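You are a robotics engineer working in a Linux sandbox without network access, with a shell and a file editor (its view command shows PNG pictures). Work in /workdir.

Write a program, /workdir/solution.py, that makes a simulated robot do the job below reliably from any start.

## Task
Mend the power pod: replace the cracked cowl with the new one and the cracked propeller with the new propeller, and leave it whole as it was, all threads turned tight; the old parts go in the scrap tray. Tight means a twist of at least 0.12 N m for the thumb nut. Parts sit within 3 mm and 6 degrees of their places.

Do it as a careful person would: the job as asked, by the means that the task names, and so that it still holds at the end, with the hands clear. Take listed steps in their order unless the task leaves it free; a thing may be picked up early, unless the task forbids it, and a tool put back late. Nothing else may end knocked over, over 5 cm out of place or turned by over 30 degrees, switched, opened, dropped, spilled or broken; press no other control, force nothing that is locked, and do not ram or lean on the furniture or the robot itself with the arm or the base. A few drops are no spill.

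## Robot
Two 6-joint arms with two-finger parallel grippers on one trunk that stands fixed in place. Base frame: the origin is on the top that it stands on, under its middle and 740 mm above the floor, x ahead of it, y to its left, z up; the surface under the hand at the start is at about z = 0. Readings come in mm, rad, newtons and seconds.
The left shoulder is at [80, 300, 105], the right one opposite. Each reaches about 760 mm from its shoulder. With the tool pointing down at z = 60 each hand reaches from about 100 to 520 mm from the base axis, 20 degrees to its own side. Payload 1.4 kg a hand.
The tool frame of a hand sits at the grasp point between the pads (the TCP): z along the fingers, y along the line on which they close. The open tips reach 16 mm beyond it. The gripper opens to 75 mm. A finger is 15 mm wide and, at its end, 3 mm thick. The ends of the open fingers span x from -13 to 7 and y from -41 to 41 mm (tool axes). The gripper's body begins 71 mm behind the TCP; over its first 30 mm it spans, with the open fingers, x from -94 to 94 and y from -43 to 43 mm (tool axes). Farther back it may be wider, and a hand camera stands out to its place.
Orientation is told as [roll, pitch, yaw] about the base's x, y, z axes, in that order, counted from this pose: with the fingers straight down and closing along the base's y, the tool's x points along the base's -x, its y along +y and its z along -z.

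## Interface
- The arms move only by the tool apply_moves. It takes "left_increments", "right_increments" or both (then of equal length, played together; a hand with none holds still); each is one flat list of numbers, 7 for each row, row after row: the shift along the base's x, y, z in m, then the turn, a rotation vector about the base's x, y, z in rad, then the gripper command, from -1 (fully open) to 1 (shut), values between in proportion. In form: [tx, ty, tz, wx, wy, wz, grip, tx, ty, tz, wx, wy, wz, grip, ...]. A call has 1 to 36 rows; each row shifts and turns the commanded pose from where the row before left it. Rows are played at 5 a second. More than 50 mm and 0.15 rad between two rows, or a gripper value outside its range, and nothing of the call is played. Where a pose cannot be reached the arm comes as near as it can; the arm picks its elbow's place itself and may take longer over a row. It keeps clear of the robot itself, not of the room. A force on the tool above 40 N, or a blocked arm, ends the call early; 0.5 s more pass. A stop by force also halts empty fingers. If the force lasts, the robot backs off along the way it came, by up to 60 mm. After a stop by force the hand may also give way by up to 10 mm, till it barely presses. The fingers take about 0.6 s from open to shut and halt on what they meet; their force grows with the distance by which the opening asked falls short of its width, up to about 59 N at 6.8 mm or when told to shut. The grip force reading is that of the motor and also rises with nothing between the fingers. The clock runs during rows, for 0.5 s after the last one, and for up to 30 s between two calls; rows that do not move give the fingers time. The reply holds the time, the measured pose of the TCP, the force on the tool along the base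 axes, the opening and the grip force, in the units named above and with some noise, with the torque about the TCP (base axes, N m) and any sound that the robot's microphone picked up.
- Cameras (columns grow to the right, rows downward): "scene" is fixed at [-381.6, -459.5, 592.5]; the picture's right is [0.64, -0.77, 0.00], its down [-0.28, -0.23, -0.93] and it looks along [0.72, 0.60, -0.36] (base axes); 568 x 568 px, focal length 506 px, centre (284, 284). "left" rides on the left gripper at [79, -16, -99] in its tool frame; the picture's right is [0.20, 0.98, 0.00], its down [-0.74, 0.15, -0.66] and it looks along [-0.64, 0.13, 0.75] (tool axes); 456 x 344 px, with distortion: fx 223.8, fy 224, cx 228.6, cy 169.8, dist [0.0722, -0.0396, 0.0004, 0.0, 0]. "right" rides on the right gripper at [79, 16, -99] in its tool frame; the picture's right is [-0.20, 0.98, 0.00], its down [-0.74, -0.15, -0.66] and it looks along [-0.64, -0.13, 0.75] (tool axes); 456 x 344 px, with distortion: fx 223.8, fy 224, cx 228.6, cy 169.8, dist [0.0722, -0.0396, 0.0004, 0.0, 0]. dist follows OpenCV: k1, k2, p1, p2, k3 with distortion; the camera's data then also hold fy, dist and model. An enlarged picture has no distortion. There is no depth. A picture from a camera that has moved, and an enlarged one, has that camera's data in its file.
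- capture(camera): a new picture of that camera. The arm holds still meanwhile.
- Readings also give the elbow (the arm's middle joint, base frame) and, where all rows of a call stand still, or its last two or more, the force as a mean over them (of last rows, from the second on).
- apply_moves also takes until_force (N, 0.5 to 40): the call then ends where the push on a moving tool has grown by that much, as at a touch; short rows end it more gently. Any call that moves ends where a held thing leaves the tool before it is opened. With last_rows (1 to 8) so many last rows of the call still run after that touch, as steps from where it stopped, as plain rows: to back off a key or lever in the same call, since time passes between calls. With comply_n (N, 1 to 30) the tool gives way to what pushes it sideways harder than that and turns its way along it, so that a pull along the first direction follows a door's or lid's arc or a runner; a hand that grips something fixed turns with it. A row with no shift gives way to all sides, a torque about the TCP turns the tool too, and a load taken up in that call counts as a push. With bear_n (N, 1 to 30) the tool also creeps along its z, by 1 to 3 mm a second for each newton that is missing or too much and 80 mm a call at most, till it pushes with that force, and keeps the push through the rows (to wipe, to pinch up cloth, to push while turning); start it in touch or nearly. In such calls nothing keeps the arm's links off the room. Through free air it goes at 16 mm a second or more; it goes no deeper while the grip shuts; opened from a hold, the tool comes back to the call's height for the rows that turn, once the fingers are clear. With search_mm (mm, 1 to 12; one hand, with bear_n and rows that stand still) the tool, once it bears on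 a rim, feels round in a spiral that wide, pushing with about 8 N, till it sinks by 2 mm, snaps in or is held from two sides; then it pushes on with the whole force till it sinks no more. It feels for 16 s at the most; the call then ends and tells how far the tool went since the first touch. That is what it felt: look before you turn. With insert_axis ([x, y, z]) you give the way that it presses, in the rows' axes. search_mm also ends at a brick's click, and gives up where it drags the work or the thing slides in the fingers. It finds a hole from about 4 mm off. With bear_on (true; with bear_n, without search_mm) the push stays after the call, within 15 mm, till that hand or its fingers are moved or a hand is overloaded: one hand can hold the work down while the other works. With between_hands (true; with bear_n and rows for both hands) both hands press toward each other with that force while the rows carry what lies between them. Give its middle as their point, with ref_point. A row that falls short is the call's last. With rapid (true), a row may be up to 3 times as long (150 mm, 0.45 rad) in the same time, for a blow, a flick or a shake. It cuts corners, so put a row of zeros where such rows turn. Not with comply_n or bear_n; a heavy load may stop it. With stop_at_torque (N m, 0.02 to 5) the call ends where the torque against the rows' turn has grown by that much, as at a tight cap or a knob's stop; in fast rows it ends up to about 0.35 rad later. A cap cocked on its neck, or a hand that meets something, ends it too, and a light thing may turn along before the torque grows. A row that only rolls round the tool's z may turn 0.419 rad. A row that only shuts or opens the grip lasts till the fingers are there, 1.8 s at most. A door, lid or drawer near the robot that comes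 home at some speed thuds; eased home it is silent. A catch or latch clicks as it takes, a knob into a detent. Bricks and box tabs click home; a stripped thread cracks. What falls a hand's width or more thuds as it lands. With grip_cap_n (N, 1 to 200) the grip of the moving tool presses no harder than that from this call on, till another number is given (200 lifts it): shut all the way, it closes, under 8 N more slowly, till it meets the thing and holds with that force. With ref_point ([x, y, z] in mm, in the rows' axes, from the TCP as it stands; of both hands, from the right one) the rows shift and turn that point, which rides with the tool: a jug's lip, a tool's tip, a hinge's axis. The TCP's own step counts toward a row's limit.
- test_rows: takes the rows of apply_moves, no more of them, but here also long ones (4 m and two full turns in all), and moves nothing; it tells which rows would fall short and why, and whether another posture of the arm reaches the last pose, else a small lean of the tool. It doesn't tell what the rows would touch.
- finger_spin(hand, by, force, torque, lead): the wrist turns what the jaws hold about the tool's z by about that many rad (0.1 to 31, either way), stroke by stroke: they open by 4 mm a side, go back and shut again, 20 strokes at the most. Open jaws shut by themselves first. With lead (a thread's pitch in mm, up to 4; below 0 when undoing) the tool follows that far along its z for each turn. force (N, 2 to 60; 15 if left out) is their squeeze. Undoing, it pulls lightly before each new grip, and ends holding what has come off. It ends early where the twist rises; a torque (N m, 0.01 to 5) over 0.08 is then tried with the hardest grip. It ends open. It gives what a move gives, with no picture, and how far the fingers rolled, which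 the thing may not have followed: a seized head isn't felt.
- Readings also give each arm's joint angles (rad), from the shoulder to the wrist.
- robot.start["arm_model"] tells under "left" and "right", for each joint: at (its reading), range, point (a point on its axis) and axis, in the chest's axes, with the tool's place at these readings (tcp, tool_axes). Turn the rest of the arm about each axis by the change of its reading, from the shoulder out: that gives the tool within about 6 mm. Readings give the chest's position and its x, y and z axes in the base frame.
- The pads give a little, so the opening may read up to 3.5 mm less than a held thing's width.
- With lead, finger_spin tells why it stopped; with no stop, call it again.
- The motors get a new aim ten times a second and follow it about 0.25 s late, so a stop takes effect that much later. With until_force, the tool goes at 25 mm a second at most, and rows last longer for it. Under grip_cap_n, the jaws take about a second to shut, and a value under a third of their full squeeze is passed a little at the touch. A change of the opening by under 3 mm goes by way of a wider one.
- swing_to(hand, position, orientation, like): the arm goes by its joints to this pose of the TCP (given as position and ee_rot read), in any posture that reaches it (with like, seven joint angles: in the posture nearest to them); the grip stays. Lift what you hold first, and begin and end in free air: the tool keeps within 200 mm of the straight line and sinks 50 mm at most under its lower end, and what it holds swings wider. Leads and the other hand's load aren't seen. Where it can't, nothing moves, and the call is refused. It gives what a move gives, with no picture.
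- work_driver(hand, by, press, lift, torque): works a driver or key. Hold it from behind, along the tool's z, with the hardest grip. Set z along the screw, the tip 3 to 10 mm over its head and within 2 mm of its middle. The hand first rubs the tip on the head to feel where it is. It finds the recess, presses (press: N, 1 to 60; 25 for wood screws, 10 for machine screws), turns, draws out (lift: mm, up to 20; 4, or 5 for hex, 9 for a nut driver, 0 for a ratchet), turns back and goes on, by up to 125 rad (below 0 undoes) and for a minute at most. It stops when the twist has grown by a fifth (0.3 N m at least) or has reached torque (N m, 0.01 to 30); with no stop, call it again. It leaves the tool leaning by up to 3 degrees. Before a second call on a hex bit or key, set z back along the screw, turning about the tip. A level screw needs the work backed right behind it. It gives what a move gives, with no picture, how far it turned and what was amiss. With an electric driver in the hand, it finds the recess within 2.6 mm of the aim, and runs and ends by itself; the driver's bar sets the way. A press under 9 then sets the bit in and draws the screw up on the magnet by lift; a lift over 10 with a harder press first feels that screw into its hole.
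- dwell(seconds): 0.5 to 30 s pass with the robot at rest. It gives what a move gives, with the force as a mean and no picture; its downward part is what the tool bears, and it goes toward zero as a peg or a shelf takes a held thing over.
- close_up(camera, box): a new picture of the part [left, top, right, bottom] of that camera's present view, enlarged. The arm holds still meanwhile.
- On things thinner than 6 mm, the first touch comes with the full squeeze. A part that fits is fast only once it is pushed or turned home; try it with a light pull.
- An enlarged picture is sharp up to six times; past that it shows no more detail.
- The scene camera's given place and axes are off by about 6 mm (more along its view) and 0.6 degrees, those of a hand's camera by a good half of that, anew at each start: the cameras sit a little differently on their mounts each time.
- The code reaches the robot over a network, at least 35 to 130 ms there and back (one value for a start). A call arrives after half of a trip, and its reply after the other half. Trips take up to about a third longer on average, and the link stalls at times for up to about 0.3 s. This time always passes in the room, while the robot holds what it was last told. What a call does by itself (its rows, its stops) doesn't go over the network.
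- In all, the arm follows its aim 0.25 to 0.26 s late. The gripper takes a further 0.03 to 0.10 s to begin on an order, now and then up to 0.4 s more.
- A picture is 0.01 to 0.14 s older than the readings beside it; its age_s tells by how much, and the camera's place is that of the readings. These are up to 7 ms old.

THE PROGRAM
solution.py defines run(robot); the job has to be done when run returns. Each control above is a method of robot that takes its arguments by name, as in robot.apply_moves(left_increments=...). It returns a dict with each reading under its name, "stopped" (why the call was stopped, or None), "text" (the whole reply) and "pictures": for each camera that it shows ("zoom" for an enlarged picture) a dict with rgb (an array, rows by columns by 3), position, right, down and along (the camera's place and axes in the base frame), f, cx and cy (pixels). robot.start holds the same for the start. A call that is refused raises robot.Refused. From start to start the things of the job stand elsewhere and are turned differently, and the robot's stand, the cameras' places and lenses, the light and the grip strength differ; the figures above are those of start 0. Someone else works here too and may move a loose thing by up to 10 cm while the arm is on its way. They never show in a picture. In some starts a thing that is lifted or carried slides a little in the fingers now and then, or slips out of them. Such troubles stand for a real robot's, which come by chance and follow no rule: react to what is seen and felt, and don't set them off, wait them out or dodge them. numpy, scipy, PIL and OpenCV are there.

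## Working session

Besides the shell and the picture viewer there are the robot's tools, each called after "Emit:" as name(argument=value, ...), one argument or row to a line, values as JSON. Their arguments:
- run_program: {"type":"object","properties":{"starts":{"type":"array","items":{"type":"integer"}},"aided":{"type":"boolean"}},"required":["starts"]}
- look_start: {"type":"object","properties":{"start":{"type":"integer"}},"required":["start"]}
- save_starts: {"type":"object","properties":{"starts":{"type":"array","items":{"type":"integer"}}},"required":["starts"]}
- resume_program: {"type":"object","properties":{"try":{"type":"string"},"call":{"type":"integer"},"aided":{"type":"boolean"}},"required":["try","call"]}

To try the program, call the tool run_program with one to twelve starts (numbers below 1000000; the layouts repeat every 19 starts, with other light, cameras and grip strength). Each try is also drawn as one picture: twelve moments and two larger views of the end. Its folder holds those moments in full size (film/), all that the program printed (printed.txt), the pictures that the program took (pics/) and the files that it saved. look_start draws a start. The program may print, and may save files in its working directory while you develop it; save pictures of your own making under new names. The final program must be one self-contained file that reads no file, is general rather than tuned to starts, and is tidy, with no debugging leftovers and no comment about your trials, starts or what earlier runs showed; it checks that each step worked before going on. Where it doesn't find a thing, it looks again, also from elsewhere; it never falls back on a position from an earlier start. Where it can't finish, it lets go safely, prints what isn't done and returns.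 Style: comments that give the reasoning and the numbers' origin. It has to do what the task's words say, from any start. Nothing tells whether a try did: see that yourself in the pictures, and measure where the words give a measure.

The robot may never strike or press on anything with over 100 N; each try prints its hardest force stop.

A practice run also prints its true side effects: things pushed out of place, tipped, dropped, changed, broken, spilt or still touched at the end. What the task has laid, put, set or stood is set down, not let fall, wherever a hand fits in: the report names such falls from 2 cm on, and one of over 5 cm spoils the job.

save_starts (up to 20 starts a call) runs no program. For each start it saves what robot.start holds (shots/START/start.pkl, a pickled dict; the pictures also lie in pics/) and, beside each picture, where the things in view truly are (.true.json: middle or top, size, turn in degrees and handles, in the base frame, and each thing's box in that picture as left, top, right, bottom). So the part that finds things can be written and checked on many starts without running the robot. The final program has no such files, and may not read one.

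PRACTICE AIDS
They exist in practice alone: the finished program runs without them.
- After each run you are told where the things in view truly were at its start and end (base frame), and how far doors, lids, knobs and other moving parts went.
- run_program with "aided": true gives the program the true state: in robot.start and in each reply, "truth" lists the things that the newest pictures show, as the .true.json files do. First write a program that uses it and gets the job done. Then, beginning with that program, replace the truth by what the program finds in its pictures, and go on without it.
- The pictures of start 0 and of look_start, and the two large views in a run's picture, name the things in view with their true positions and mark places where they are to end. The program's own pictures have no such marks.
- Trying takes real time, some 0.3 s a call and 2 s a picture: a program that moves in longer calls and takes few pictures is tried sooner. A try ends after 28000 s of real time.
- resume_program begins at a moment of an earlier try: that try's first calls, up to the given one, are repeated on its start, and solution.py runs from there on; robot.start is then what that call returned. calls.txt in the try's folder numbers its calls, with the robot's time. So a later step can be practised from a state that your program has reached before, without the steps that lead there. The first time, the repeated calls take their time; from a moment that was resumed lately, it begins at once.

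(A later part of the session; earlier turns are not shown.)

```bash
cd /workdir; wc -l solution.py; sed -n 1,420p solution.py
```

```text
1792 solution.py
"""Mend the power pod: a new cowl and a new propeller go on, and the cracked ones into the scrap tray.

As its leaflet shows, the pod is taken apart from the top (cone, thumb nut, washer, propeller, backplate, cowl)
and built up again in the reverse order. The parts that are used again wait on free spots of the table.

The bores have 0.3 mm of play round the shaft, while the arms' readings are off by millimetres and degrees. So:
- things are found by their colour, then measured by fitting their outline to a close-up;
- an arm is calibrated on the pod's stand before it works;
- heights are found by touch, and the last millimetre over the shaft by pecking at it.

Each step is checked by sight, feel or sound. After a mishap the part is sought again and the step is repeated.
"""

from collections import namedtuple
from contextlib import suppress
from itertools import product

import cv2
import numpy as np
from scipy.ndimage import gaussian_filter1d
from scipy.optimize import least_squares

X, Y, Z = np.eye(3)
DEG = np.pi / 180


class Trouble(Exception):
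    """A step did not work; the text says which."""


# ---------------------------------------------------------------- geometry
# Lengths are in mm, angles in rad, and a pose is a 4 x 4 matrix.

def rotation(vector):
    return cv2.Rodrigues(np.asarray(vector, float))[0]


def rotvec(matrix):
    """The rotation vector of a matrix, exact for tiny turns too."""
    skew = np.array([matrix[2, 1] - matrix[1, 2], matrix[0, 2] - matrix[2, 0], matrix[1, 0] - matrix[0, 1]]) / 2
    sine, cosine = np.linalg.norm(skew), (np.trace(matrix[:3, :3]) - 1) / 2
    if cosine < -0.9:
        return cv2.Rodrigues(np.ascontiguousarray(matrix[:3, :3]))[0].ravel()
    return skew * (np.arctan2(sine, cosine) / sine if sine > 1e-12 else 1)


def frame(place=(0, 0, 0), axes=np.eye(3)):
    pose = np.eye(4)
    pose[:3, :3], pose[:3, 3] = axes, place
    return pose


def frame_of(place, columns):
    """A pose from axes that were rounded for printing."""
    u, _, v = np.linalg.svd(np.array(columns, float).T)
    return frame(place, u @ v)


def upright(place, yaw=0.0):
    return frame(place, rotation(yaw * Z))


def about(point, vector, shift=(0, 0, 0)):
    """The motion that turns by a rotation vector round a point, then shifts."""
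    axes = rotation(vector)
    return frame(point - axes @ point + shift, axes)


def inverse(pose):
    return frame(-pose[:3, 3] @ pose[:3, :3], pose[:3, :3].T)


def carry(pose, points):
    """Points of the pose's frame, told in the outer one."""
    return np.asarray(points, float) @ pose[:3, :3].T + pose[:3, 3]


def difference(to, since):
    """Shift and rotation vector, along the outer axes, from one pose to another."""
    return np.r_[to[:3, 3] - since[:3, 3], rotvec(to[:3, :3] @ since[:3, :3].T)]


def stepped(pose, step):
    return frame(pose[:3, 3] + step[:3], rotation(step[3:]) @ pose[:3, :3])


def norm(vectors):
    return np.linalg.norm(vectors, axis=-1)


def unit(vectors):
    return vectors / (norm(vectors)[..., None] + 1e-12)


def heading(angle):
    return np.stack([np.cos(angle), np.sin(angle), np.zeros_like(angle)], -1)


def bearing(vector):
    return np.arctan2(vector[1], vector[0])


def wrap(angle, period=2 * np.pi):
    """The angle less as many periods as bring it nearest to zero."""
    return (angle + period / 2) % period - period / 2


def yaw_of(pose):
    """The bearing of a body's x, or the bearing that a hand faces."""
    return bearing(np.cross(pose[:3, 1], Z))


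def lifted(pose, height):
    return frame(height * Z) @ pose


def tool_axes(yaw, lean):
    """Fingers down, leaning toward the bearing yaw about the line on which they close."""
    return rotation(yaw * Z) @ rotation(-lean * Y) @ np.diag([-1.0, 1.0, -1.0])


# ------------------------------------------------------------------ bodies
# In its own frame, a body tells which of its edges to look for from an eye, which points lie inside it (to reckon
# what it hides), how far points are from it (to keep clear), and the box from low to high that holds it.
# All sizes are measured from close-ups and from the fingers' gap on the parts.
#
# An edge point is a row of 12: place, tangent, outward direction and cue. The cue is the direction in log(R, G, B)
# in which the colour changes from the wooden table to the body; logarithms make it blind to exposure and colour
# cast. A cue of zeros takes any edge.

ANY = np.zeros(3)
BRIGHTER = np.ones(3) / np.sqrt(3)
DARKER = -BRIGHTER
BLUER = np.array([-0.5, 0.0, 0.85])
REDDER = np.array([0.6, -0.7, -0.3])
YELLOWER = np.array([0.35, 0.35, -0.85])
ORANGER = np.array([0.7, -0.1, -0.7])
GREENER = np.array([-0.85, 0.45, 0.25])
WHITER = np.array([0.0, 0.3, 0.95])


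def edge_rows(places, tangents, outward, cue):
    return np.hstack(np.broadcast_arrays(np.atleast_2d(places), tangents, outward, cue))


def line(start, end, outward, cue, count):
    start, end = np.array(start, float), np.array(end, float)
    return edge_rows(np.linspace(start, end, count), unit(end - start), np.array(outward, float), cue)


def ring(centre, radius, cue, count):
    out = heading(np.arange(count) * 2 * np.pi / count)
    return edge_rows(np.array(centre) + radius * out, np.cross(Z, out), out, cue)


def box_distance(points, half, top):
    return np.maximum((abs(points[..., :2]) - half).max(-1), points[..., 2] - top)


class Turned:
    """A body of revolution round its z, with its foot at z = 0; the profile lists (level, radius)."""

    period = 0.0                # the turn after which it looks the same again; 0 for any turn

    def __init__(self, profile, cue, bore=0.0):
        self.cue, self.bore = cue, bore
        self.levels, self.radii = np.array(profile, float).T
        self.height, self.width = self.levels[-1], 2 * self.radii.max()
        self.high = np.array([self.width / 2, self.width / 2, self.height])
        self.low = self.high * (-1, -1, 0)

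    def radius_at(self, level):
        return np.interp(level, self.levels, self.radii)

    def inside(self, points, margin):
        z = points[..., 2]
        return (z > -margin) & (z < self.height + margin) & (norm(points[..., :2]) < self.radius_at(z) + margin)

    def distance(self, points):
        return np.maximum(norm(points[..., :2]) - self.width / 2, points[..., 2] - self.height)

    def edges(self, eye):
        return np.vstack([self.flanks(eye), self.end(eye, 0.0, -1), self.end(eye, self.height, 1)])

    def end(self, eye, level, side):
        """The rim of the foot (side -1) or of the top (side 1), and the bore in it."""
        rim = ring(Z * level, self.radius_at(level), self.cue, 48)
        sight = unit(eye - rim[:, :3])
        face_seen = side * sight[:, 2] > 0
        wall_seen = (sight * self.wall_normals(rim[:, 6:9], level)).sum(1) > 0
        # Between two faces of the same part only the shading tells an edge.
        rim[face_seen & wall_seen, 9:] = ANY
        rim[~face_seen & wall_seen, 6:9] = side * Z
        rim = rim[face_seen | wall_seen]
        return np.vstack([rim, ring(Z * level, self.bore / 2, ANY, 24)]) if self.bore and face_seen.all() else rim

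    def slope_at(self, level):
        low, high = np.maximum(level - 0.3, 0), np.minimum(level + 0.3, self.height)
        return (self.radius_at(high) - self.radius_at(low)) / (high - low)

    def wall_normals(self, outward, level):
        return unit(outward - np.multiply.outer(self.slope_at(level), Z))

    def flanks(self, eye):
        """The two lines along which the sight grazes the wall."""
        levels = np.linspace(0, self.height, int(np.clip(self.height / 2, 5, 26)) + 2)[1:-1]
        radii, slopes = self.radius_at(levels), self.slope_at(levels)
        cosine = (radii + slopes * (eye[2] - levels)) / max(norm(eye[:2]), 1e-6)
        rows = []
        for side in (-1, 1):
            out = heading(bearing(eye) + side * np.arccos(np.clip(cosine, -1, 1)))
            places = radii[:, None] * out + levels[:, None] * Z
            normals = self.wall_normals(out, levels)
            tangents = np.cross(normals, unit(eye - places))
            rows.append(edge_rows(places, tangents, normals, self.cue)[abs(cosine) < 0.97])
        return np.vstack(rows)


class Cone(Turned):
    """Half an ellipsoid, with a notch for each blade in its foot, along its y."""
    period = np.pi
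    NOTCH, NOTCH_TOP = 30 * DEG, 10.0

    def __init__(self):
        super().__init__([(50 * np.sin(a), 23.1 * np.cos(a)) for a in np.linspace(0, 1.52, 20)], WHITER)

    def edges(self, eye):
        rows = np.vstack([self.flanks(eye), self.end(eye, 0.0, -1)])
        cut = (rows[:, 2] < self.NOTCH_TOP) & (abs(unit(rows[:, :2])[:, 1]) > np.cos(self.NOTCH))
        return np.vstack([rows[~cut], self.notches(eye)])

    def notches(self, eye):
        """The edges of the notch that faces the eye; the dark backplate or a shadow shows through it."""
        def on_wall(out, level):
            return out * self.radius_at(level) + level * Z

        rows = []
        for middle in (np.pi / 2, -np.pi / 2):
            out = heading(middle + np.linspace(-0.85, 0.85, 12) * self.NOTCH)
            rows.append(edge_rows(on_wall(out, self.NOTCH_TOP), np.cross(Z, out), -Z, BRIGHTER))
            for side in (-1, 1):
                out = heading(middle + side * self.NOTCH)
                rows.append(line(on_wall(out, 1), on_wall(out, 9), side * np.cross(out, Z), BRIGHTER, 9))
        rows = np.vstack(rows)
        return rows[(unit(rows[:, :2]) * unit(eye - rows[:, :3])[:, :2]).sum(1) > 0.08]


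class Propeller(Turned):
    """A hub with two twisted blades along its y."""
    period = np.pi
    STATIONS = np.array([8.0, 22.0, 34.0, 46.0, 58.0, 70.0, 82.0, 92.0, 98.0])
    HALF_WIDTHS = np.array([3.8, 5.15, 6.85, 9.0, 9.3, 8.65, 6.75, 4.55, 1.5])
    RISES = np.array([2.3, 3.0, 3.3, 3.35, 2.95, 2.05, 1.25, 0.7, 0.1])     # of one edge; the other drops as much

    def __init__(self, cue):
        super().__init__([(0, 9), (9, 9)], cue, bore=6.5)
        self.low, self.high = np.array([-9.3, -98.0, 0.0]), np.array([9.3, 98.0, 9.0])

    def blade(self, along, across):
        """The point of a blade at that y; across runs from -1 at one edge to 1 at the other."""
        width, rise = (np.interp(abs(along), self.STATIONS, values) for values in (self.HALF_WIDTHS, self.RISES))
        return np.stack([across * width, along, self.height / 2 - np.sign(along) * across * rise], -1)

    def inside(self, points, margin):
        width = np.interp(abs(points[..., 1]), self.STATIONS, self.HALF_WIDTHS)
        level = self.blade(points[..., 1], points[..., 0] / width)[..., 2]
        over_blade = (abs(points[..., 0]) < width + margin) & (abs(points[..., 1]) < self.high[1])
        return super().inside(points, margin) | (over_blade & (abs(points[..., 2] - level) < 0.7))

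    def distance(self, points):
        return box_distance(points, self.high[:2], self.height)

    def edges(self, eye):
        along = np.r_[-96:-11:3.0, 12:97:3.0]
        return np.vstack([super().edges(eye)] + [
            edge_rows(self.blade(along, side), unit(self.blade(along + 0.5, side) - self.blade(along - 0.5, side)),
                      unit(self.blade(along, side) - self.blade(along, 0)), self.cue) for side in (-1, 1)])


def box_outline(eye, half, foot, top, cue, count, corner=4.0):
    """The outline of an upright box: the foot of each side that faces the eye, the top of the others."""
    rows = []
    for out in (X, -X, Y, -Y):
        along = np.cross(Z, out)
        depth, span = abs(out[:2]) @ half, (abs(along[:2]) @ half - corner) * along
        faces = eye @ out > depth
        middle = out * depth + Z * (foot if faces else top)
        rows.append(line(middle - span, middle + span, -Z if faces else out, cue, count))
    return np.vstack(rows)


class Tray:
    """The scrap tray, with its long side along its y. It is too shallow to hide much."""
    period, height, FLOOR = np.pi, 30.0, 4.0
    low, high = np.array([-75.0, -125.0, 0.0]), np.array([75.0, 125.0, 30.0])

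    def inside(self, points, margin):
        return np.zeros(points.shape[:-1], bool)

    def distance(self, points):
        """From its wall, which is 3 mm thick."""
        beyond = (abs(points[..., :2]) - self.high[:2]).max(-1)
        return np.maximum(abs(beyond + 1.5) - 1.5, points[..., 2] - self.height)

    def edges(self, eye):
        return box_outline(eye, self.high[:2], 0.0, self.height, GREENER, 30, corner=18.0)


class Rest:
    """The strip of wood, with a pin, that the new propeller lies on. It is hard to tell from the table."""
    PIN_FOOT = 15.0
    low, high = np.array([-16.0, -60.0, 0.0]), np.array([16.0, 60.0, 23.0])

    def inside(self, points, margin):
        return np.zeros(points.shape[:-1], bool)

    def distance(self, points):
        return box_distance(points, self.high[:2], self.high[2])


class Stand:
    """The pod's stand: a dark board with four screws, and on two cheeks a pale plate."""
    period = np.pi
    BOARD, BOARD_TOP = np.array([54.8, 74.8]), 12.0
    PLATE, PLATE_FOOT, PLATE_TOP = np.array([38.0, 40.0]), 32.0, 36.0
    SCREWS, SCREW_RADIUS = np.array([43.0, 63.0, 13.0]), 4.0
    low, high = np.r_[-BOARD, 0], np.r_[BOARD, PLATE_TOP]

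    def inside(self, points, margin):
        z = points[..., 2]
        return (z > 14) & (z < self.PLATE_TOP + margin) & (abs(points[..., :2]) < self.PLATE + margin).all(-1)

    def distance(self, points):
        return np.minimum(box_distance(points, self.BOARD, self.BOARD_TOP),
                          box_distance(points, self.PLATE, self.PLATE_TOP))

    def edges(self, eye):
        screws = [ring(self.SCREWS * signs, self.SCREW_RADIUS, BLUER, 12) for signs in product((-1, 1), (-1, 1), [1])]
        return np.vstack([*screws, box_outline(eye, self.PLATE, self.PLATE_FOOT, self.PLATE_TOP, BRIGHTER, 22),
                          box_outline(eye, self.BOARD, 0.0, self.BOARD_TOP, DARKER, 10)])


class Fingers:
    """Both fingers in the tool frame, as their outlines show in the hand's own camera."""
    period = 2 * np.pi
    NEAR, TIP = 5.85, 15.3                                  # the side toward the camera; the flat end
    LEVELS = np.array([-70.0, -40.0, -12.2, TIP])
    THICKNESS = np.array([32.0, 18.5, 7.15, 2.3])
    FAR = np.array([-71.6, -48.8, -27.7, -6.8])             # the sloping side

    def __init__(self, gap):
        self.gap = gap
        self.low = np.array([self.FAR[0], -gap / 2 - self.THICKNESS[0], self.LEVELS[0]])
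        self.high = np.array([self.NEAR, gap / 2 + self.THICKNESS[0], self.TIP])

    def inside(self, points, margin):
        x, z = points[..., 0], points[..., 2]
        depth = abs(points[..., 1]) - self.gap / 2
        return ((z < self.TIP + margin) & (x < self.NEAR + margin) & (x > np.interp(z, self.LEVELS, self.FAR) - margin)
                & (depth > -margin) & (depth < np.interp(z, self.LEVELS, self.THICKNESS) + margin))

    def edges(self, eye):
        rows = []
        for side in (-1, 1):
            def near(z):
                return self.NEAR, side * (self.gap / 2 + np.interp(z, self.LEVELS, self.THICKNESS)), z

            def far(z):
                return np.interp(z, self.LEVELS, self.FAR), side * self.gap / 2, z

            pad = side * self.gap / 2
            rows += [line(near(12), near(-9), side * Y, DARKER, 14), line(near(-15), near(-35), side * Y, DARKER, 8),
                     line(far(13), far(-12), -X, DARKER, 14),
                     line((-4.5, pad, self.TIP), (3.5, pad, self.TIP), Z, DARKER, 6)]
        return np.vstack(rows)

    def hull(self):
        """Points on the underside of the whole hand: fingers, the plate they slide on, and the camera."""
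        fingers = [(x, side * (self.gap / 2 + np.interp(z, self.LEVELS, self.THICKNESS) * depth), z)
                   for z in np.linspace(self.LEVELS[0], self.TIP, 10) for side in (-1, 1) for depth in (0, 1)
                   for x in np.linspace(np.interp(z, self.LEVELS, self.FAR), self.NEAR, 5)]
        plate = product(np.linspace(-94, 50, 16), np.linspace(-1, 1, 15) * (self.gap / 2 + 35), [-68])
        camera = product(np.linspace(60, 100, 5), np.linspace(-36, 36, 8), [-79])
        return np.array([*fingers, *plate, *camera])


class Group:
    """Bodies that keep their places to each other, taken as one."""
    period = np.pi

    def __init__(self, members):
        self.members = members
        corners = np.vstack([corners_of(body, pose) for body, pose in members])
        self.low, self.high = corners.min(0), corners.max(0)

    def edges(self, eye):
        return np.vstack([placed_edges(body, pose, eye) for body, pose in self.members])


def placed_edges(body, pose, eye):
    rows, axes = body.edges(carry(inverse(pose), eye)), pose[:3, :3].T
    return np.hstack([carry(pose, rows[:, :3]), rows[:, 3:6] @ axes, rows[:, 6:9] @ axes, rows[:, 9:]])


def centre_of(body, pose):
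    return carry(pose, (body.low + body.high) / 2)


def corners_of(body, pose, margin=0.0):
    return carry(pose, list(product(*zip(body.low - margin, body.high + margin))))


def footprint(body, pose, margin):
    """Points all over the ground that the upright body covers, and that much round it."""
    grid = np.array(list(product(*(np.linspace(-1, 1, 21) * (half + margin) for half in body.high[:2]), [0.0])))
    return carry(pose, grid[norm(grid) <= body.high[0] + margin] if body.high[0] == body.high[1] else grid)


def distance_to(body, pose, points):
    """How far the nearest of the points is beside the upright body or above it."""
```

```bash
cd /workdir; sed -n 420,900p solution.py
```

```text
    """How far the nearest of the points is beside the upright body or above it."""
    return body.distance(carry(inverse(pose), points)).min()


def hides(body, pose, points, eye, margin):
    """Which of the points the body hides from the eye: their sight lines are sampled inside its box."""
    if isinstance(body, Group):
        return np.any([hides(member, pose @ place, points, eye, margin) for member, place in body.members], 0)
    local, eye = carry(inverse(pose), points), carry(inverse(pose), eye)
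    sight = unit(eye - local)
    crossings = (np.array([body.low - 1, body.high + 1])[:, None] - local) / (sight + 1e-9)
    first = np.maximum(crossings.min(0).max(1), 0.8 + 2 * max(margin, 0))
    last = np.minimum(crossings.max(0).min(1), norm(eye - local) - 20)
    hidden = last > first
    along = np.linspace(first[hidden], last[hidden], 40).T
    hidden[hidden] = body.inside(local[hidden, None] + along[..., None] * sight[hidden, None], margin).any(1)
    return hidden


STAND, TRAY, REST, CONE = Stand(), Tray(), Rest(), Cone()
COWL_PROFILE = [(0, 28.4), (26, 28.4), (35, 27.5), (41, 26.5), (46, 25.1), (51, 23.5)]
OLD_COWL, NEW_COWL = Turned(COWL_PROFILE, REDDER, bore=24.7), Turned(COWL_PROFILE, YELLOWER, bore=24.7)
OLD_PROPELLER, NEW_PROPELLER = Propeller(ANY), Propeller(ORANGER)
BACKPLATE = Turned([(0, 23), (8, 23)], DARKER, bore=6.5)
WASHER = Turned([(0, 11.5), (6, 11.45)], ANY, bore=6.6)
NUT = Turned([(0, 10.55), (10.4, 10.55), (11.1, 10.03)], YELLOWER, bore=6.3)
# What stays on the stand, with the heights over the table.
SHAFT_TIP = 128.2
MOTOR = [(Turned([(0, 14.6), (22, 14.6)], BLUER), frame(56 * Z))]
SHAFT = [(Turned([(0, 8), (12, 8)], ANY), frame(78 * Z)),
         (Turned([(0, 2.95), (36.2, 2.95), (37.2, 2)], ANY), frame(91 * Z))]


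# ------------------------------------------------------------------ vision

# Share and count are of the visible outline's points that lie on an edge of the picture.
Fit = namedtuple("Fit", "pose share count information", defaults=(0.0, 0, np.zeros((6, 6))))


class View:
    """A picture and the pose of its camera (x right, y down, z along the sight)."""

    def __init__(self, picture, pose=None):
        self.rgb = picture["rgb"].astype(np.float32)
        self.size = np.array(self.rgb.shape[1::-1])
        self.focal = np.array([picture["f"], picture.get("fy", picture["f"])])
        self.middle = np.array([picture["cx"], picture["cy"]])
        self.distortion = np.array(picture.get("dist", np.zeros(5)), float)
        self.told = frame_of(picture["position"], [picture["right"], picture["down"], picture["along"]])
        self.pose = self.told if pose is None else pose
        self.blockers = []          # the hand and what it holds
        self.leniency = 0.0         # how much an edge counts that goes against its cue

    @property
    def eye(self):
        return self.pose[:3, 3]

    def pixels(self, points):
        local = carry(inverse(self.pose), points)
        flat = local[..., :2] / np.maximum(local[..., 2:], 1.0)
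        # The lens polynomial turns back far outside the picture, so it is held there.
        square = np.minimum((flat ** 2).sum(-1, keepdims=True), 1.8)
        return self.middle + self.focal * flat * (1 + self.distortion[0] * square + self.distortion[1] * square ** 2)

    def rays(self, pixels):
        bent = flat = (np.asarray(pixels, float) - self.middle) / self.focal
        for _ in range(5):
            square = (flat ** 2).sum(-1, keepdims=True)
            flat = bent / (1 + self.distortion[0] * square + self.distortion[1] * square ** 2)
        return unit(np.concatenate([flat, np.ones_like(flat[..., :1])], -1) @ self.pose[:3, :3].T)

    def at_height(self, pixels, height):
        """Where the pixels' rays meet the level plane at that height."""
        rays = self.rays(pixels)
        return self.eye + rays * (height - self.eye[2]) / np.minimum(rays[..., 2:], -0.02)

    def within(self, pixels, border=3):
        return ((pixels > border) & (pixels < self.size - border)).all(-1)

    def colours(self, pixels):
        # Pixel centres lie at half numbers.
        return cv2.remap(self.rgb, (pixels - 0.5).astype(np.float32), None, cv2.INTER_LINEAR,
                         borderMode=cv2.BORDER_REPLICATE)

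    def scale(self, point):
        """Pixels a millimetre at that point."""
        return self.focal[0] / max((point - self.eye) @ self.pose[:3, 2], 20.0)

    def visible(self, points, others=()):
        seen = self.within(self.pixels(points))
        for body, pose in [*self.blockers, *others]:
            if seen.any():
                seen[seen] = ~hides(body, pose, points[seen], self.eye, 0.8)
        return seen

    def outline(self, body, pose, others=()):
        """The body's edge points that show, placed in the room."""
        rows = placed_edges(body, pose, self.eye)
        rows = rows[self.visible(rows[:, :3], others)]
        return rows[~hides(body, pose, rows[:, :3], self.eye, -0.3)] if len(rows) else rows

    def normals(self, rows):
        """The edge points in the picture, and their outward normals there."""
        pixels = self.pixels(rows[:, :3])
        along, out = (self.pixels(rows[:, :3] + 0.1 * rows[:, k:k + 3]) - pixels for k in (3, 6))
        normals = unit(along[:, ::-1] * (1, -1))
        return pixels, normals * np.where((normals * out).sum(1) < 0, -1, 1)[:, None]

    def find_edges(self, pixels, normals, cues, width):
        """For each point the offset of the likeliest edge along its normal, and a weight from 0 to 1."""
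        steps = np.arange(-np.ceil(width) - 4, np.ceil(width) + 4.1, 0.5)
        across = pixels[:, None] + steps[:, None] * normals[:, None]
        along = (normals[:, ::-1] * (1, -1))[:, None]
        colours = sum(self.colours(across + k * along) for k in (-1, 0, 1)) / 3
        change = -2 * gaussian_filter1d(colours, 1.6, axis=1, order=1)
        strength = norm(change)
        score = self.edge_score(change / (gaussian_filter1d(colours, 2, axis=1) + 25), cues[:, None])
        peak = np.zeros(strength.shape, bool)
        peak[:, 1:-1] = (strength[:, 1:-1] >= strength[:, :-2]) & (strength[:, 1:-1] > strength[:, 2:])
        # Changes under 2 % a pixel are grain; from 10 % on, all edges count alike.
        weight = np.where(peak & (score > 0.02) & (abs(steps) <= width), np.tanh(score / 0.1), 0)
        best = (weight * np.exp(-0.5 * (steps / width) ** 2)).argmax(1).clip(1, len(steps) - 2)
        index = np.arange(len(pixels))
        before, top, after = (strength[index, best + k] for k in (-1, 0, 1))
        fraction = np.clip(0.25 * (before - after) / np.minimum(before - 2 * top + after, -1e-6), -0.5, 0.5)
        return steps[best] + fraction, weight[index, best]

    def edge_score(self, change, cues):
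        """How far a change of colour goes the cue's way; without a cue it counts a little less, whatever its way."""
        strength = norm(change)
        return np.where(cues.any(-1), np.maximum((change * cues).sum(-1), self.leniency * strength), 0.7 * strength)


def rough_places(view, body, pose, others, reach, count):
    """Slide the outline over the picture, up to reach mm each way; the best few poses and the step in pixels."""
    rows = view.outline(body, pose, others)
    if len(rows) < 10:
        return [], 0
    centre = centre_of(body, pose)
    scale, distance = view.scale(centre), norm(centre - view.eye)
    step = np.clip(reach * scale / 9, 1.5, 6.0)
    picture = np.log(cv2.GaussianBlur(view.rgb, (0, 0), 0.7 * step) + 25)
    slopes = [cv2.Sobel(picture, -1, 1 - k, k) * step / 8 for k in (0, 1)]
    rows = rows[::1 + len(rows) // 130]
    pixels, normals = view.normals(rows)
    middle = view.pixels(centre)
    span = np.arange(-int(reach * scale / step), int(reach * scale / step) + 1) * step
    shifts = np.stack(np.meshgrid(span, span), -1).reshape(-1, 2)
    size = max(norm(pixels - middle).max(), 10.0)
    # A body nearer or farther than guessed, by up to 15 mm, shows larger or smaller.
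    half = min(int(min(reach, 15.0) / distance * size / (1.5 * step) + 0.5), 3)
    found = []
    for growth in 1 + np.arange(-half, half + 1) * 1.5 * step / size:
        spots = middle + (pixels - middle) * growth + shifts[:, None]
        u, v = np.moveaxis(spots.astype(int).clip(0, view.size - 1), -1, 0)
        change = -(slopes[0][v, u] * normals[:, :1] + slopes[1][v, u] * normals[:, 1:])
        scores = (np.tanh(view.edge_score(change, rows[:, 9:]) / 0.15) * view.within(spots)).sum(1)
        found += [(scores[k], shifts[k], growth) for k in np.argsort(-scores)[:12 * count]]
    chosen = []
    for _, shift, growth in sorted(found, key=lambda entry: -entry[0]):
        if len(chosen) < count and all(norm(shift - other) > 2.5 * step for other, _ in chosen):
            chosen.append((shift, growth))
    return [frame(view.eye + view.rays(middle + shift) * distance / growth - centre) @ pose
            for shift, growth in chosen], step


def refine(view, body, pose, guess, prior, others, widths):
    """Gauss-Newton on the distances to the picture's edges, in ever narrower bands, with outliers played down."""
    for width in widths:
        rows = view.outline(body, pose, others)
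        if len(rows) < 10:
            return Fit(pose)
        pixels, normals = view.normals(rows)
        offsets, weights = view.find_edges(pixels, normals, rows[:, 9:], width)
        pull = np.stack([((view.pixels(rows[:, :3] + 0.1 * axis) - pixels) * normals).sum(1) / 0.1
                         for axis in (X, Y, Z)], 1)
        jacobian = np.hstack([pull, np.cross(rows[:, :3] - pose[:3, 3], pull)])
        strayed, step = difference(pose, guess), np.zeros(6)
        for tolerance in width / np.r_[1.5, [3.5] * 4]:
            misses = offsets - jacobian @ step
            trust = weights / (1 + (misses / tolerance) ** 2) ** 2
            # Neighbouring points err alike, so each counts as good to one pixel only.
            information = jacobian.T @ (trust[:, None] * jacobian)
            step = np.linalg.solve(information + prior, jacobian.T @ (trust * offsets) - prior @ strayed)
        pose = stepped(pose, step)
    near = max(1.0, 0.2 * view.scale(pose[:3, 3]))          # a pixel, or the 0.2 mm that the models are good to
    hits = np.minimum(2.5 * weights, 1) * (abs(offsets - jacobian @ step) < near)
    return Fit(pose, hits.mean(), hits.sum(), information)


def track(view, body, guess, slack, lean, turn, others=(), tries=3):
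    """Fit a body's pose to a picture, from a guess good to slack mm, lean rad of tilt and turn rad about its z."""
    axis, turn = guess[:3, 2], turn if body.period else 1e-4        # a round body's turn does not show
    prior = np.zeros((6, 6))
    prior[:3, :3] = np.eye(3) * (2 / slack) ** 2
    prior[3:, 3:] = (np.eye(3) - np.outer(axis, axis)) / lean ** 2 + np.outer(axis, axis) / turn ** 2
    starts, step = rough_places(view, body, guess, others, slack, tries)
    widths = (2.5 * step + 1, 1.6 * step + 1, 3.5, 2.5, 2)
    return best([Fit(guess), *(refine(view, body, pose, guess, prior, others, widths) for pose in starts)])


def best(fits):
    return max(fits, key=lambda fit: fit.share * fit.count)


class Camera:
    """Each camera has a colour cast of its own, so it learns the table's colour and tells things by the difference."""
    # Where the colour is sampled: the table before the robot is mostly bare, so the median is that of the wood.
    GROUND = np.array(list(product(range(100, 401, 15), range(-630, 631, 15), [0.0])))

    def __init__(self, robot, name):
        self.robot, self.name = robot, name
        self.lens = View(robot.start["pictures"][name])
        self.table_tints = np.zeros((0, 3))

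    def shoot(self, points):
        """A picture, enlarged to these points of the room if any are given and lie in view."""
        reply = None
        if points is not None:
            pixels, size = self.lens.pixels(points), self.lens.size
            low, high = np.maximum(pixels.min(0) - 4, 0), np.minimum(pixels.max(0) + 4, size)
            half = np.maximum((high - low) / 2, size / 12)          # past six times no more detail shows
            middle = np.clip((low + high) / 2, half, size - half)
            if (high - low).min() > 4:
                reply = self.robot.close_up(camera=self.name, box=np.r_[middle - half, middle + half].tolist())
        reply = reply or self.robot.capture(camera=self.name)
        return View(next(iter(reply["pictures"].values())))

    def tints(self, view):
        """log(R/G), log(G/B) and log(G) of each pixel, less those of the table."""
        tints = np.log(cv2.GaussianBlur(view.rgb, (0, 0), 0.8) + 6) @ np.array([[1, 0, 0], [-1, 1, 1], [0, -1, 0]])
        if view.focal[0] < 1.05 * self.lens.focal[0] or not len(self.table_tints):      # close-ups show little table
            u, v = view.pixels(self.GROUND[view.visible(self.GROUND)]).astype(int).T
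            self.table_tints = np.vstack([self.table_tints, tints[v, u]])
        return tints - (np.median(self.table_tints, 0) if len(self.table_tints) else np.median(tints, (0, 1)))

    def shares(self, view, points, colours, others=()):
        """What share of the points shows in each of the colours; none if most points are hidden."""
        seen = view.visible(points, others)
        u, v = view.pixels(points[seen]).astype(int).T
        tints = self.tints(view)[v, u]
        return [coloured(tints, colour).mean() if seen.mean() > 0.15 else 0.0 for colour in colours]


class SceneCamera(Camera):
    """The fixed camera; its lens keeps the corrected place."""

    def __init__(self, robot):
        super().__init__(robot, "scene")

    def look(self, points=None):
        view = self.shoot(points)
        view.pose = frame(self.lens.eye - view.eye) @ view.told
        return view


def coloured(tints, bounds):
    low, high = np.transpose(bounds)
    return ((tints > low) & (tints < high)).all(-1)


def patches(view, tints, bounds):
    """The pixels of each connected patch whose tint lies within the bounds, largest first; the hand is left out."""
    mask = coloured(tints, bounds)
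    coarse = np.stack(np.meshgrid(*(np.arange(2, side, 4) for side in view.size)), -1)
    behind = view.eye + 400 * view.rays(coarse.reshape(-1, 2))
    for body, pose in view.blockers:
        hand = hides(body, pose, behind, view.eye, 2.0).reshape(coarse.shape[:2]).astype(np.uint8)
        mask &= cv2.resize(hand, mask.shape[::-1], interpolation=cv2.INTER_NEAREST) == 0
    _, labels, stats, _ = cv2.connectedComponentsWithStats(mask.astype(np.uint8))
    areas = stats[:, cv2.CC_STAT_AREA]
    order = [k for k in np.argsort(-areas) if k and areas[k] >= 12]     # the washer, 1 m off, still covers 50 pixels
    return [np.argwhere(labels == k)[:, ::-1] + 0.5 for k in order[:30]]


# --------------------------------------------------------------------- arm

Sighting = namedtuple("Sighting", "joints stand root")


class Arm(Camera):
    """One arm, moved in true poses.

    The motors' readings miss the true pose by several degrees, but smoothly: by an offset
    at each joint and a shift of the whole arm. These errors are fitted to the sightings
    of the stand, and all moves go through the fitted model."""

    # Spreads of the errors, from the robot's data (2 to 6 degrees, mostly in the wrist): joint offsets, shift of the
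    # tool, tilt of the foot, sag of shoulder and elbow, turn and remaining shift of the camera on its mount.
    SPREADS = np.r_[np.array([1.0, 1.5, 1.5, 4.0, 3.0, 3.0]) * DEG, [10.0] * 3, [0.2 * DEG] * 2, [0.5 * DEG] * 2,
                    [0.4 * DEG] * 3, [0.3] * 3]
    OPEN = 75.0
    REACH = 540.0               # from the foot along the table, with the fingers still pointing downward
    CRUISE = 195.0              # of the tool on long ways: what it holds then passes 25 mm over the shaft
    LEANS = np.arange(0, 50, 2.5) * DEG
    STOP_MARGIN = 0.03          # rad kept from each joint's end: the aim leads the reading by up to 0.02

    def __init__(self, robot, side):
        super().__init__(robot, side)
        model = robot.start["arm_model"][side]
        chest = np.array(robot.start["chest position"])
        self.used = [k for k, axis in enumerate(model["axis"]) if np.any(axis)]
        self.at = np.array(model["at"])[self.used]
        self.limits = np.array(model["range"])[self.used]
        self.points = np.array(model["point"])[self.used] + chest
        self.axes = unit(np.array(model["axis"])[self.used])
        self.first_tool = frame_of(model["tcp"] + chest, model["tool_axes"])
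        self.foot = self.points[0] * (1, 1, 0)
        self.told_mount = inverse(self.first_tool) @ self.lens.told
        self.mount = self.told_mount
        self.sightings = []
        self.set_errors(np.zeros(len(self.SPREADS)))
        self.opening = self.OPEN
        self.held = self.grasp = None           # the thing in the fingers, and its pose in the tool frame
        self.heard = []
        self.read(robot.start)
        self.aim = self.joints

    def read(self, reply):
        self.heard += [reply["heard"]] if "heard" in reply else []
        self.joints = np.array(reply[self.name + "_joint angles"])[self.used]
        self.gap = reply[self.name + "_finger_gap"]
        self.torque = np.array(reply[self.name + "_torque"])

    # The model

    def chain(self, joints):
        """The tool's pose at these angles, and its Jacobian."""
        pose, axes, points = np.eye(4), np.empty((6, 3)), np.empty((6, 3))
        for k in range(6):
            axes[k], points[k] = pose[:3, :3] @ self.axes[k], carry(pose, self.points[k])
            pose = pose @ about(self.points[k], self.axes[k] * (joints[k] - self.at[k]))
        pose = pose @ self.first_tool
        return pose, np.vstack([np.cross(axes, pose[:3, 3] - points).T, axes.T])

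    def set_errors(self, errors):
        """The whole arm is shifted so that joint offsets turn the tool in its first place but do not move it there."""
        self.errors = errors
        self.local = self.room = np.eye(4)      # local takes up what error is left where the arm works just now
        told, off = self.first_tool[:3, 3], self.true_pose(self.at)[:3, 3]
        self.room = about(off, np.r_[errors[9:11], 0], told - off + errors[6:9])
        self.camera = about(Z * Fingers.TIP, errors[13:16], errors[16:19]) @ self.mount

    def true_joints(self, joints):
        # The sag follows how far the upper arm and the forearm reach out, counted from the usual posture.
        upper, fore = np.sin(joints[1]), np.sin(joints[1] + joints[2])
        sag = self.errors[11:13] * (upper + fore - 1.3, fore - 1)
        return joints + self.errors[:6] + np.r_[0, sag, 0, 0, 0]

    def true_pose(self, joints):
        return self.local @ self.room @ self.chain(self.true_joints(joints))[0]

    @property
    def pose(self):
        return self.true_pose(self.joints)

    def solve(self, goal, joints=None, told=False, margin=STOP_MARGIN):
        """The angles that bring the tool to a true pose (or to one as the robot tells it), or None if out of reach."""
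        if joints is None:
            joints = self.seed(goal)
        goal = goal if told else inverse(self.local @ self.room) @ goal
        for _ in range(25):
            pose, jacobian = self.chain(joints if told else self.true_joints(joints))
            miss = difference(goal, pose)
            if norm(miss[:3]) < 0.01 and norm(miss[3:]) < 5e-5:
                room = np.minimum(joints - self.limits[:, 0], self.limits[:, 1] - joints).min()
                return joints if told or room > margin else None
            step = np.linalg.lstsq(jacobian, miss, rcond=1e-9)[0]
            joints = joints + step * min(1.0, 0.5 / abs(step).max())
        return None

    def seed(self, goal):
        """An elbow-up posture that faces the goal."""
        swing = self.azimuth(goal[:3, 3])
        roll = wrap(yaw_of(goal) - swing)
        return np.array([swing * self.axes[0, 2], 0.4, 1.4, 1.3, np.pi / 2, roll * np.sign(self.axes[5, 2])])

    def azimuth(self, point):
        return bearing(point - self.foot)

    def way_to(self, point):
        return norm((point - self.foot)[:2])

    def reaches(self, goals, spare=0.025):
        return all(self.solve(goal, margin=self.STOP_MARGIN + spare) is not None for goal in goals)

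    def leaning(self, pose, lean):
        return about(pose[:3, 3], -lean * heading(self.azimuth(pose[:3, 3]) + np.pi / 2)) @ pose

    def at_height(self, pose, height):
        """The same pose at another height. The wrist cannot point straight down high up, so it leans out as it must."""
        pose = lifted(pose, height - pose[2, 3])
        for lean in self.LEANS:
            if self.reaches([self.leaning(pose, lean)]):
                return self.leaning(pose, lean)
        raise Trouble(f"the {self.name} hand does not reach {np.round(pose[:3, 3])}")

    def facing(self, target, height=CRUISE, lean=0.0, turn=0.0, angle=22 * DEG):
        """A pose from which the camera sees the target that angle off the fingers' way; they hide all past 32 degrees.

        The hand keeps 160 mm from its foot, so as not to meet the upper arm."""
        for more in self.LEANS:
            pose = self.leaning(frame(target, tool_axes(self.azimuth(target) + turn, 0)), lean + more)
            sight, eye = pose[:3, :3] @ (-np.sin(angle), 0, np.cos(angle)), pose[:3, :3] @ self.camera[:3, 3]
            place = target - eye + sight * (height + eye[2] - target[2]) / min(sight[2], -0.3)
            ahead = heading(self.azimuth(target))
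            pose[:3, 3] = (place + ahead * max(160 - (place - self.foot) @ ahead, 0)) * (1, 1, 0) + height * Z
            if self.reaches([pose]):
                return pose
        raise Trouble(f"the {self.name} hand finds no place to look at {np.round(target)}")

    def clear_of_itself(self, goal, opening):
        """Near its foot or the trunk the hand may meet the robot; the robot tells, for poses all round the goal."""
        if min(self.way_to(goal[:3, 3]), norm(goal[:2, 3])) > 260:
            return True
        postures = [self.solve(frame(7 * way - 8 * Z) @ goal) for way in (X, Y, -X, -Y)]
        if any(joints is None for joints in postures):
            return False
        rows = map(self.row, [self.aim, *postures], postures, [opening] * len(postures))
        reply = self.robot.test_rows(**self.increments(rows))
        return not any("would fall short" in key for key in reply)

    def calibrate(self, stand, free_stand=False):
        """Fit the errors to all sightings, and the stand's place with them if it is not known yet."""
        def stand_at(values):
            return about(stand[:3, 3], values[-1] * Z, np.r_[values[-3:-1], 0]) @ stand if free_stand else stand

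        def misses(scaled):
            values = scaled * spreads
            self.set_errors(values[:len(self.SPREADS)])
            return np.concatenate([*(self.miss(sighting, stand_at(values)) for sighting in self.sightings), scaled])

        spreads = np.r_[self.SPREADS, [100.0, 100.0, 1.0] if free_stand else []]
        scaled = least_squares(misses, np.zeros(len(spreads)), max_nfev=8).x
        if len(self.sightings) > 3:         # enough of them to outvote a bad one
            scaled = least_squares(misses, scaled, loss="soft_l1", f_scale=2.0, max_nfev=10).x
        misses(scaled)
        return stand_at(scaled * spreads)

    def miss(self, sighting, stand):
        """How far a sighting is from what the model expects, in its own spreads."""
        camera = self.true_pose(sighting.joints) @ self.camera
        return sighting.root @ difference(sighting.stand, inverse(camera) @ stand)

    def note_sighting(self, view, fit):
        """Keep a fit of the stand, in the camera's axes, weighted by how well it and the model can be trusted."""
        to_camera = np.kron(np.eye(2), view.pose[:3, :3].T)
        spread = to_camera @ np.linalg.inv(fit.information + 1e-4 * np.eye(6)) @ to_camera.T
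        spread += np.diag([0.3] * 3 + [0.1 * DEG] * 3) ** 2
        self.sightings.append(Sighting(self.joints, inverse(view.pose) @ fit.pose,
                                       np.linalg.cholesky(np.linalg.inv(spread)).T))

    # The camera

    def look(self, points=None):
        self.lens.pose = self.pose @ self.camera
        view = self.shoot(points)
        # The picture tells the camera's place more finely than the rounded joint readings do.
        fine = self.solve(view.told @ inverse(self.told_mount), self.joints, told=True)
        self.joints = self.joints if fine is None else fine
        view.pose = self.pose @ self.camera
        view.blockers = [(Fingers(self.gap), self.pose)]
        if self.held:
            view.blockers.append((self.held.body, self.pose @ self.grasp))
        return view

    def find_mount(self):
        """The open fingers' outlines tell where the camera sits on the hand; its given place is some 3 mm off."""
        fingers = Fingers(self.OPEN)
        view = self.look(carry(self.pose, [(0, -52, 26), (0, 52, 26), (6, -58, -25), (6, 58, -25), (-25, 0, -10)]))
        view.blockers = []
        fit = track(view, fingers, self.pose, 11, 1e-4, 1e-4)
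        if fit.share > 0.7:
            self.mount = inverse(fit.pose) @ self.pose @ self.mount
            self.set_errors(self.errors)
        return fit.share > 0.7

    # Moves

    def row(self, since, to, opening):
        step = difference(self.chain(to)[0], self.chain(since)[0])
```

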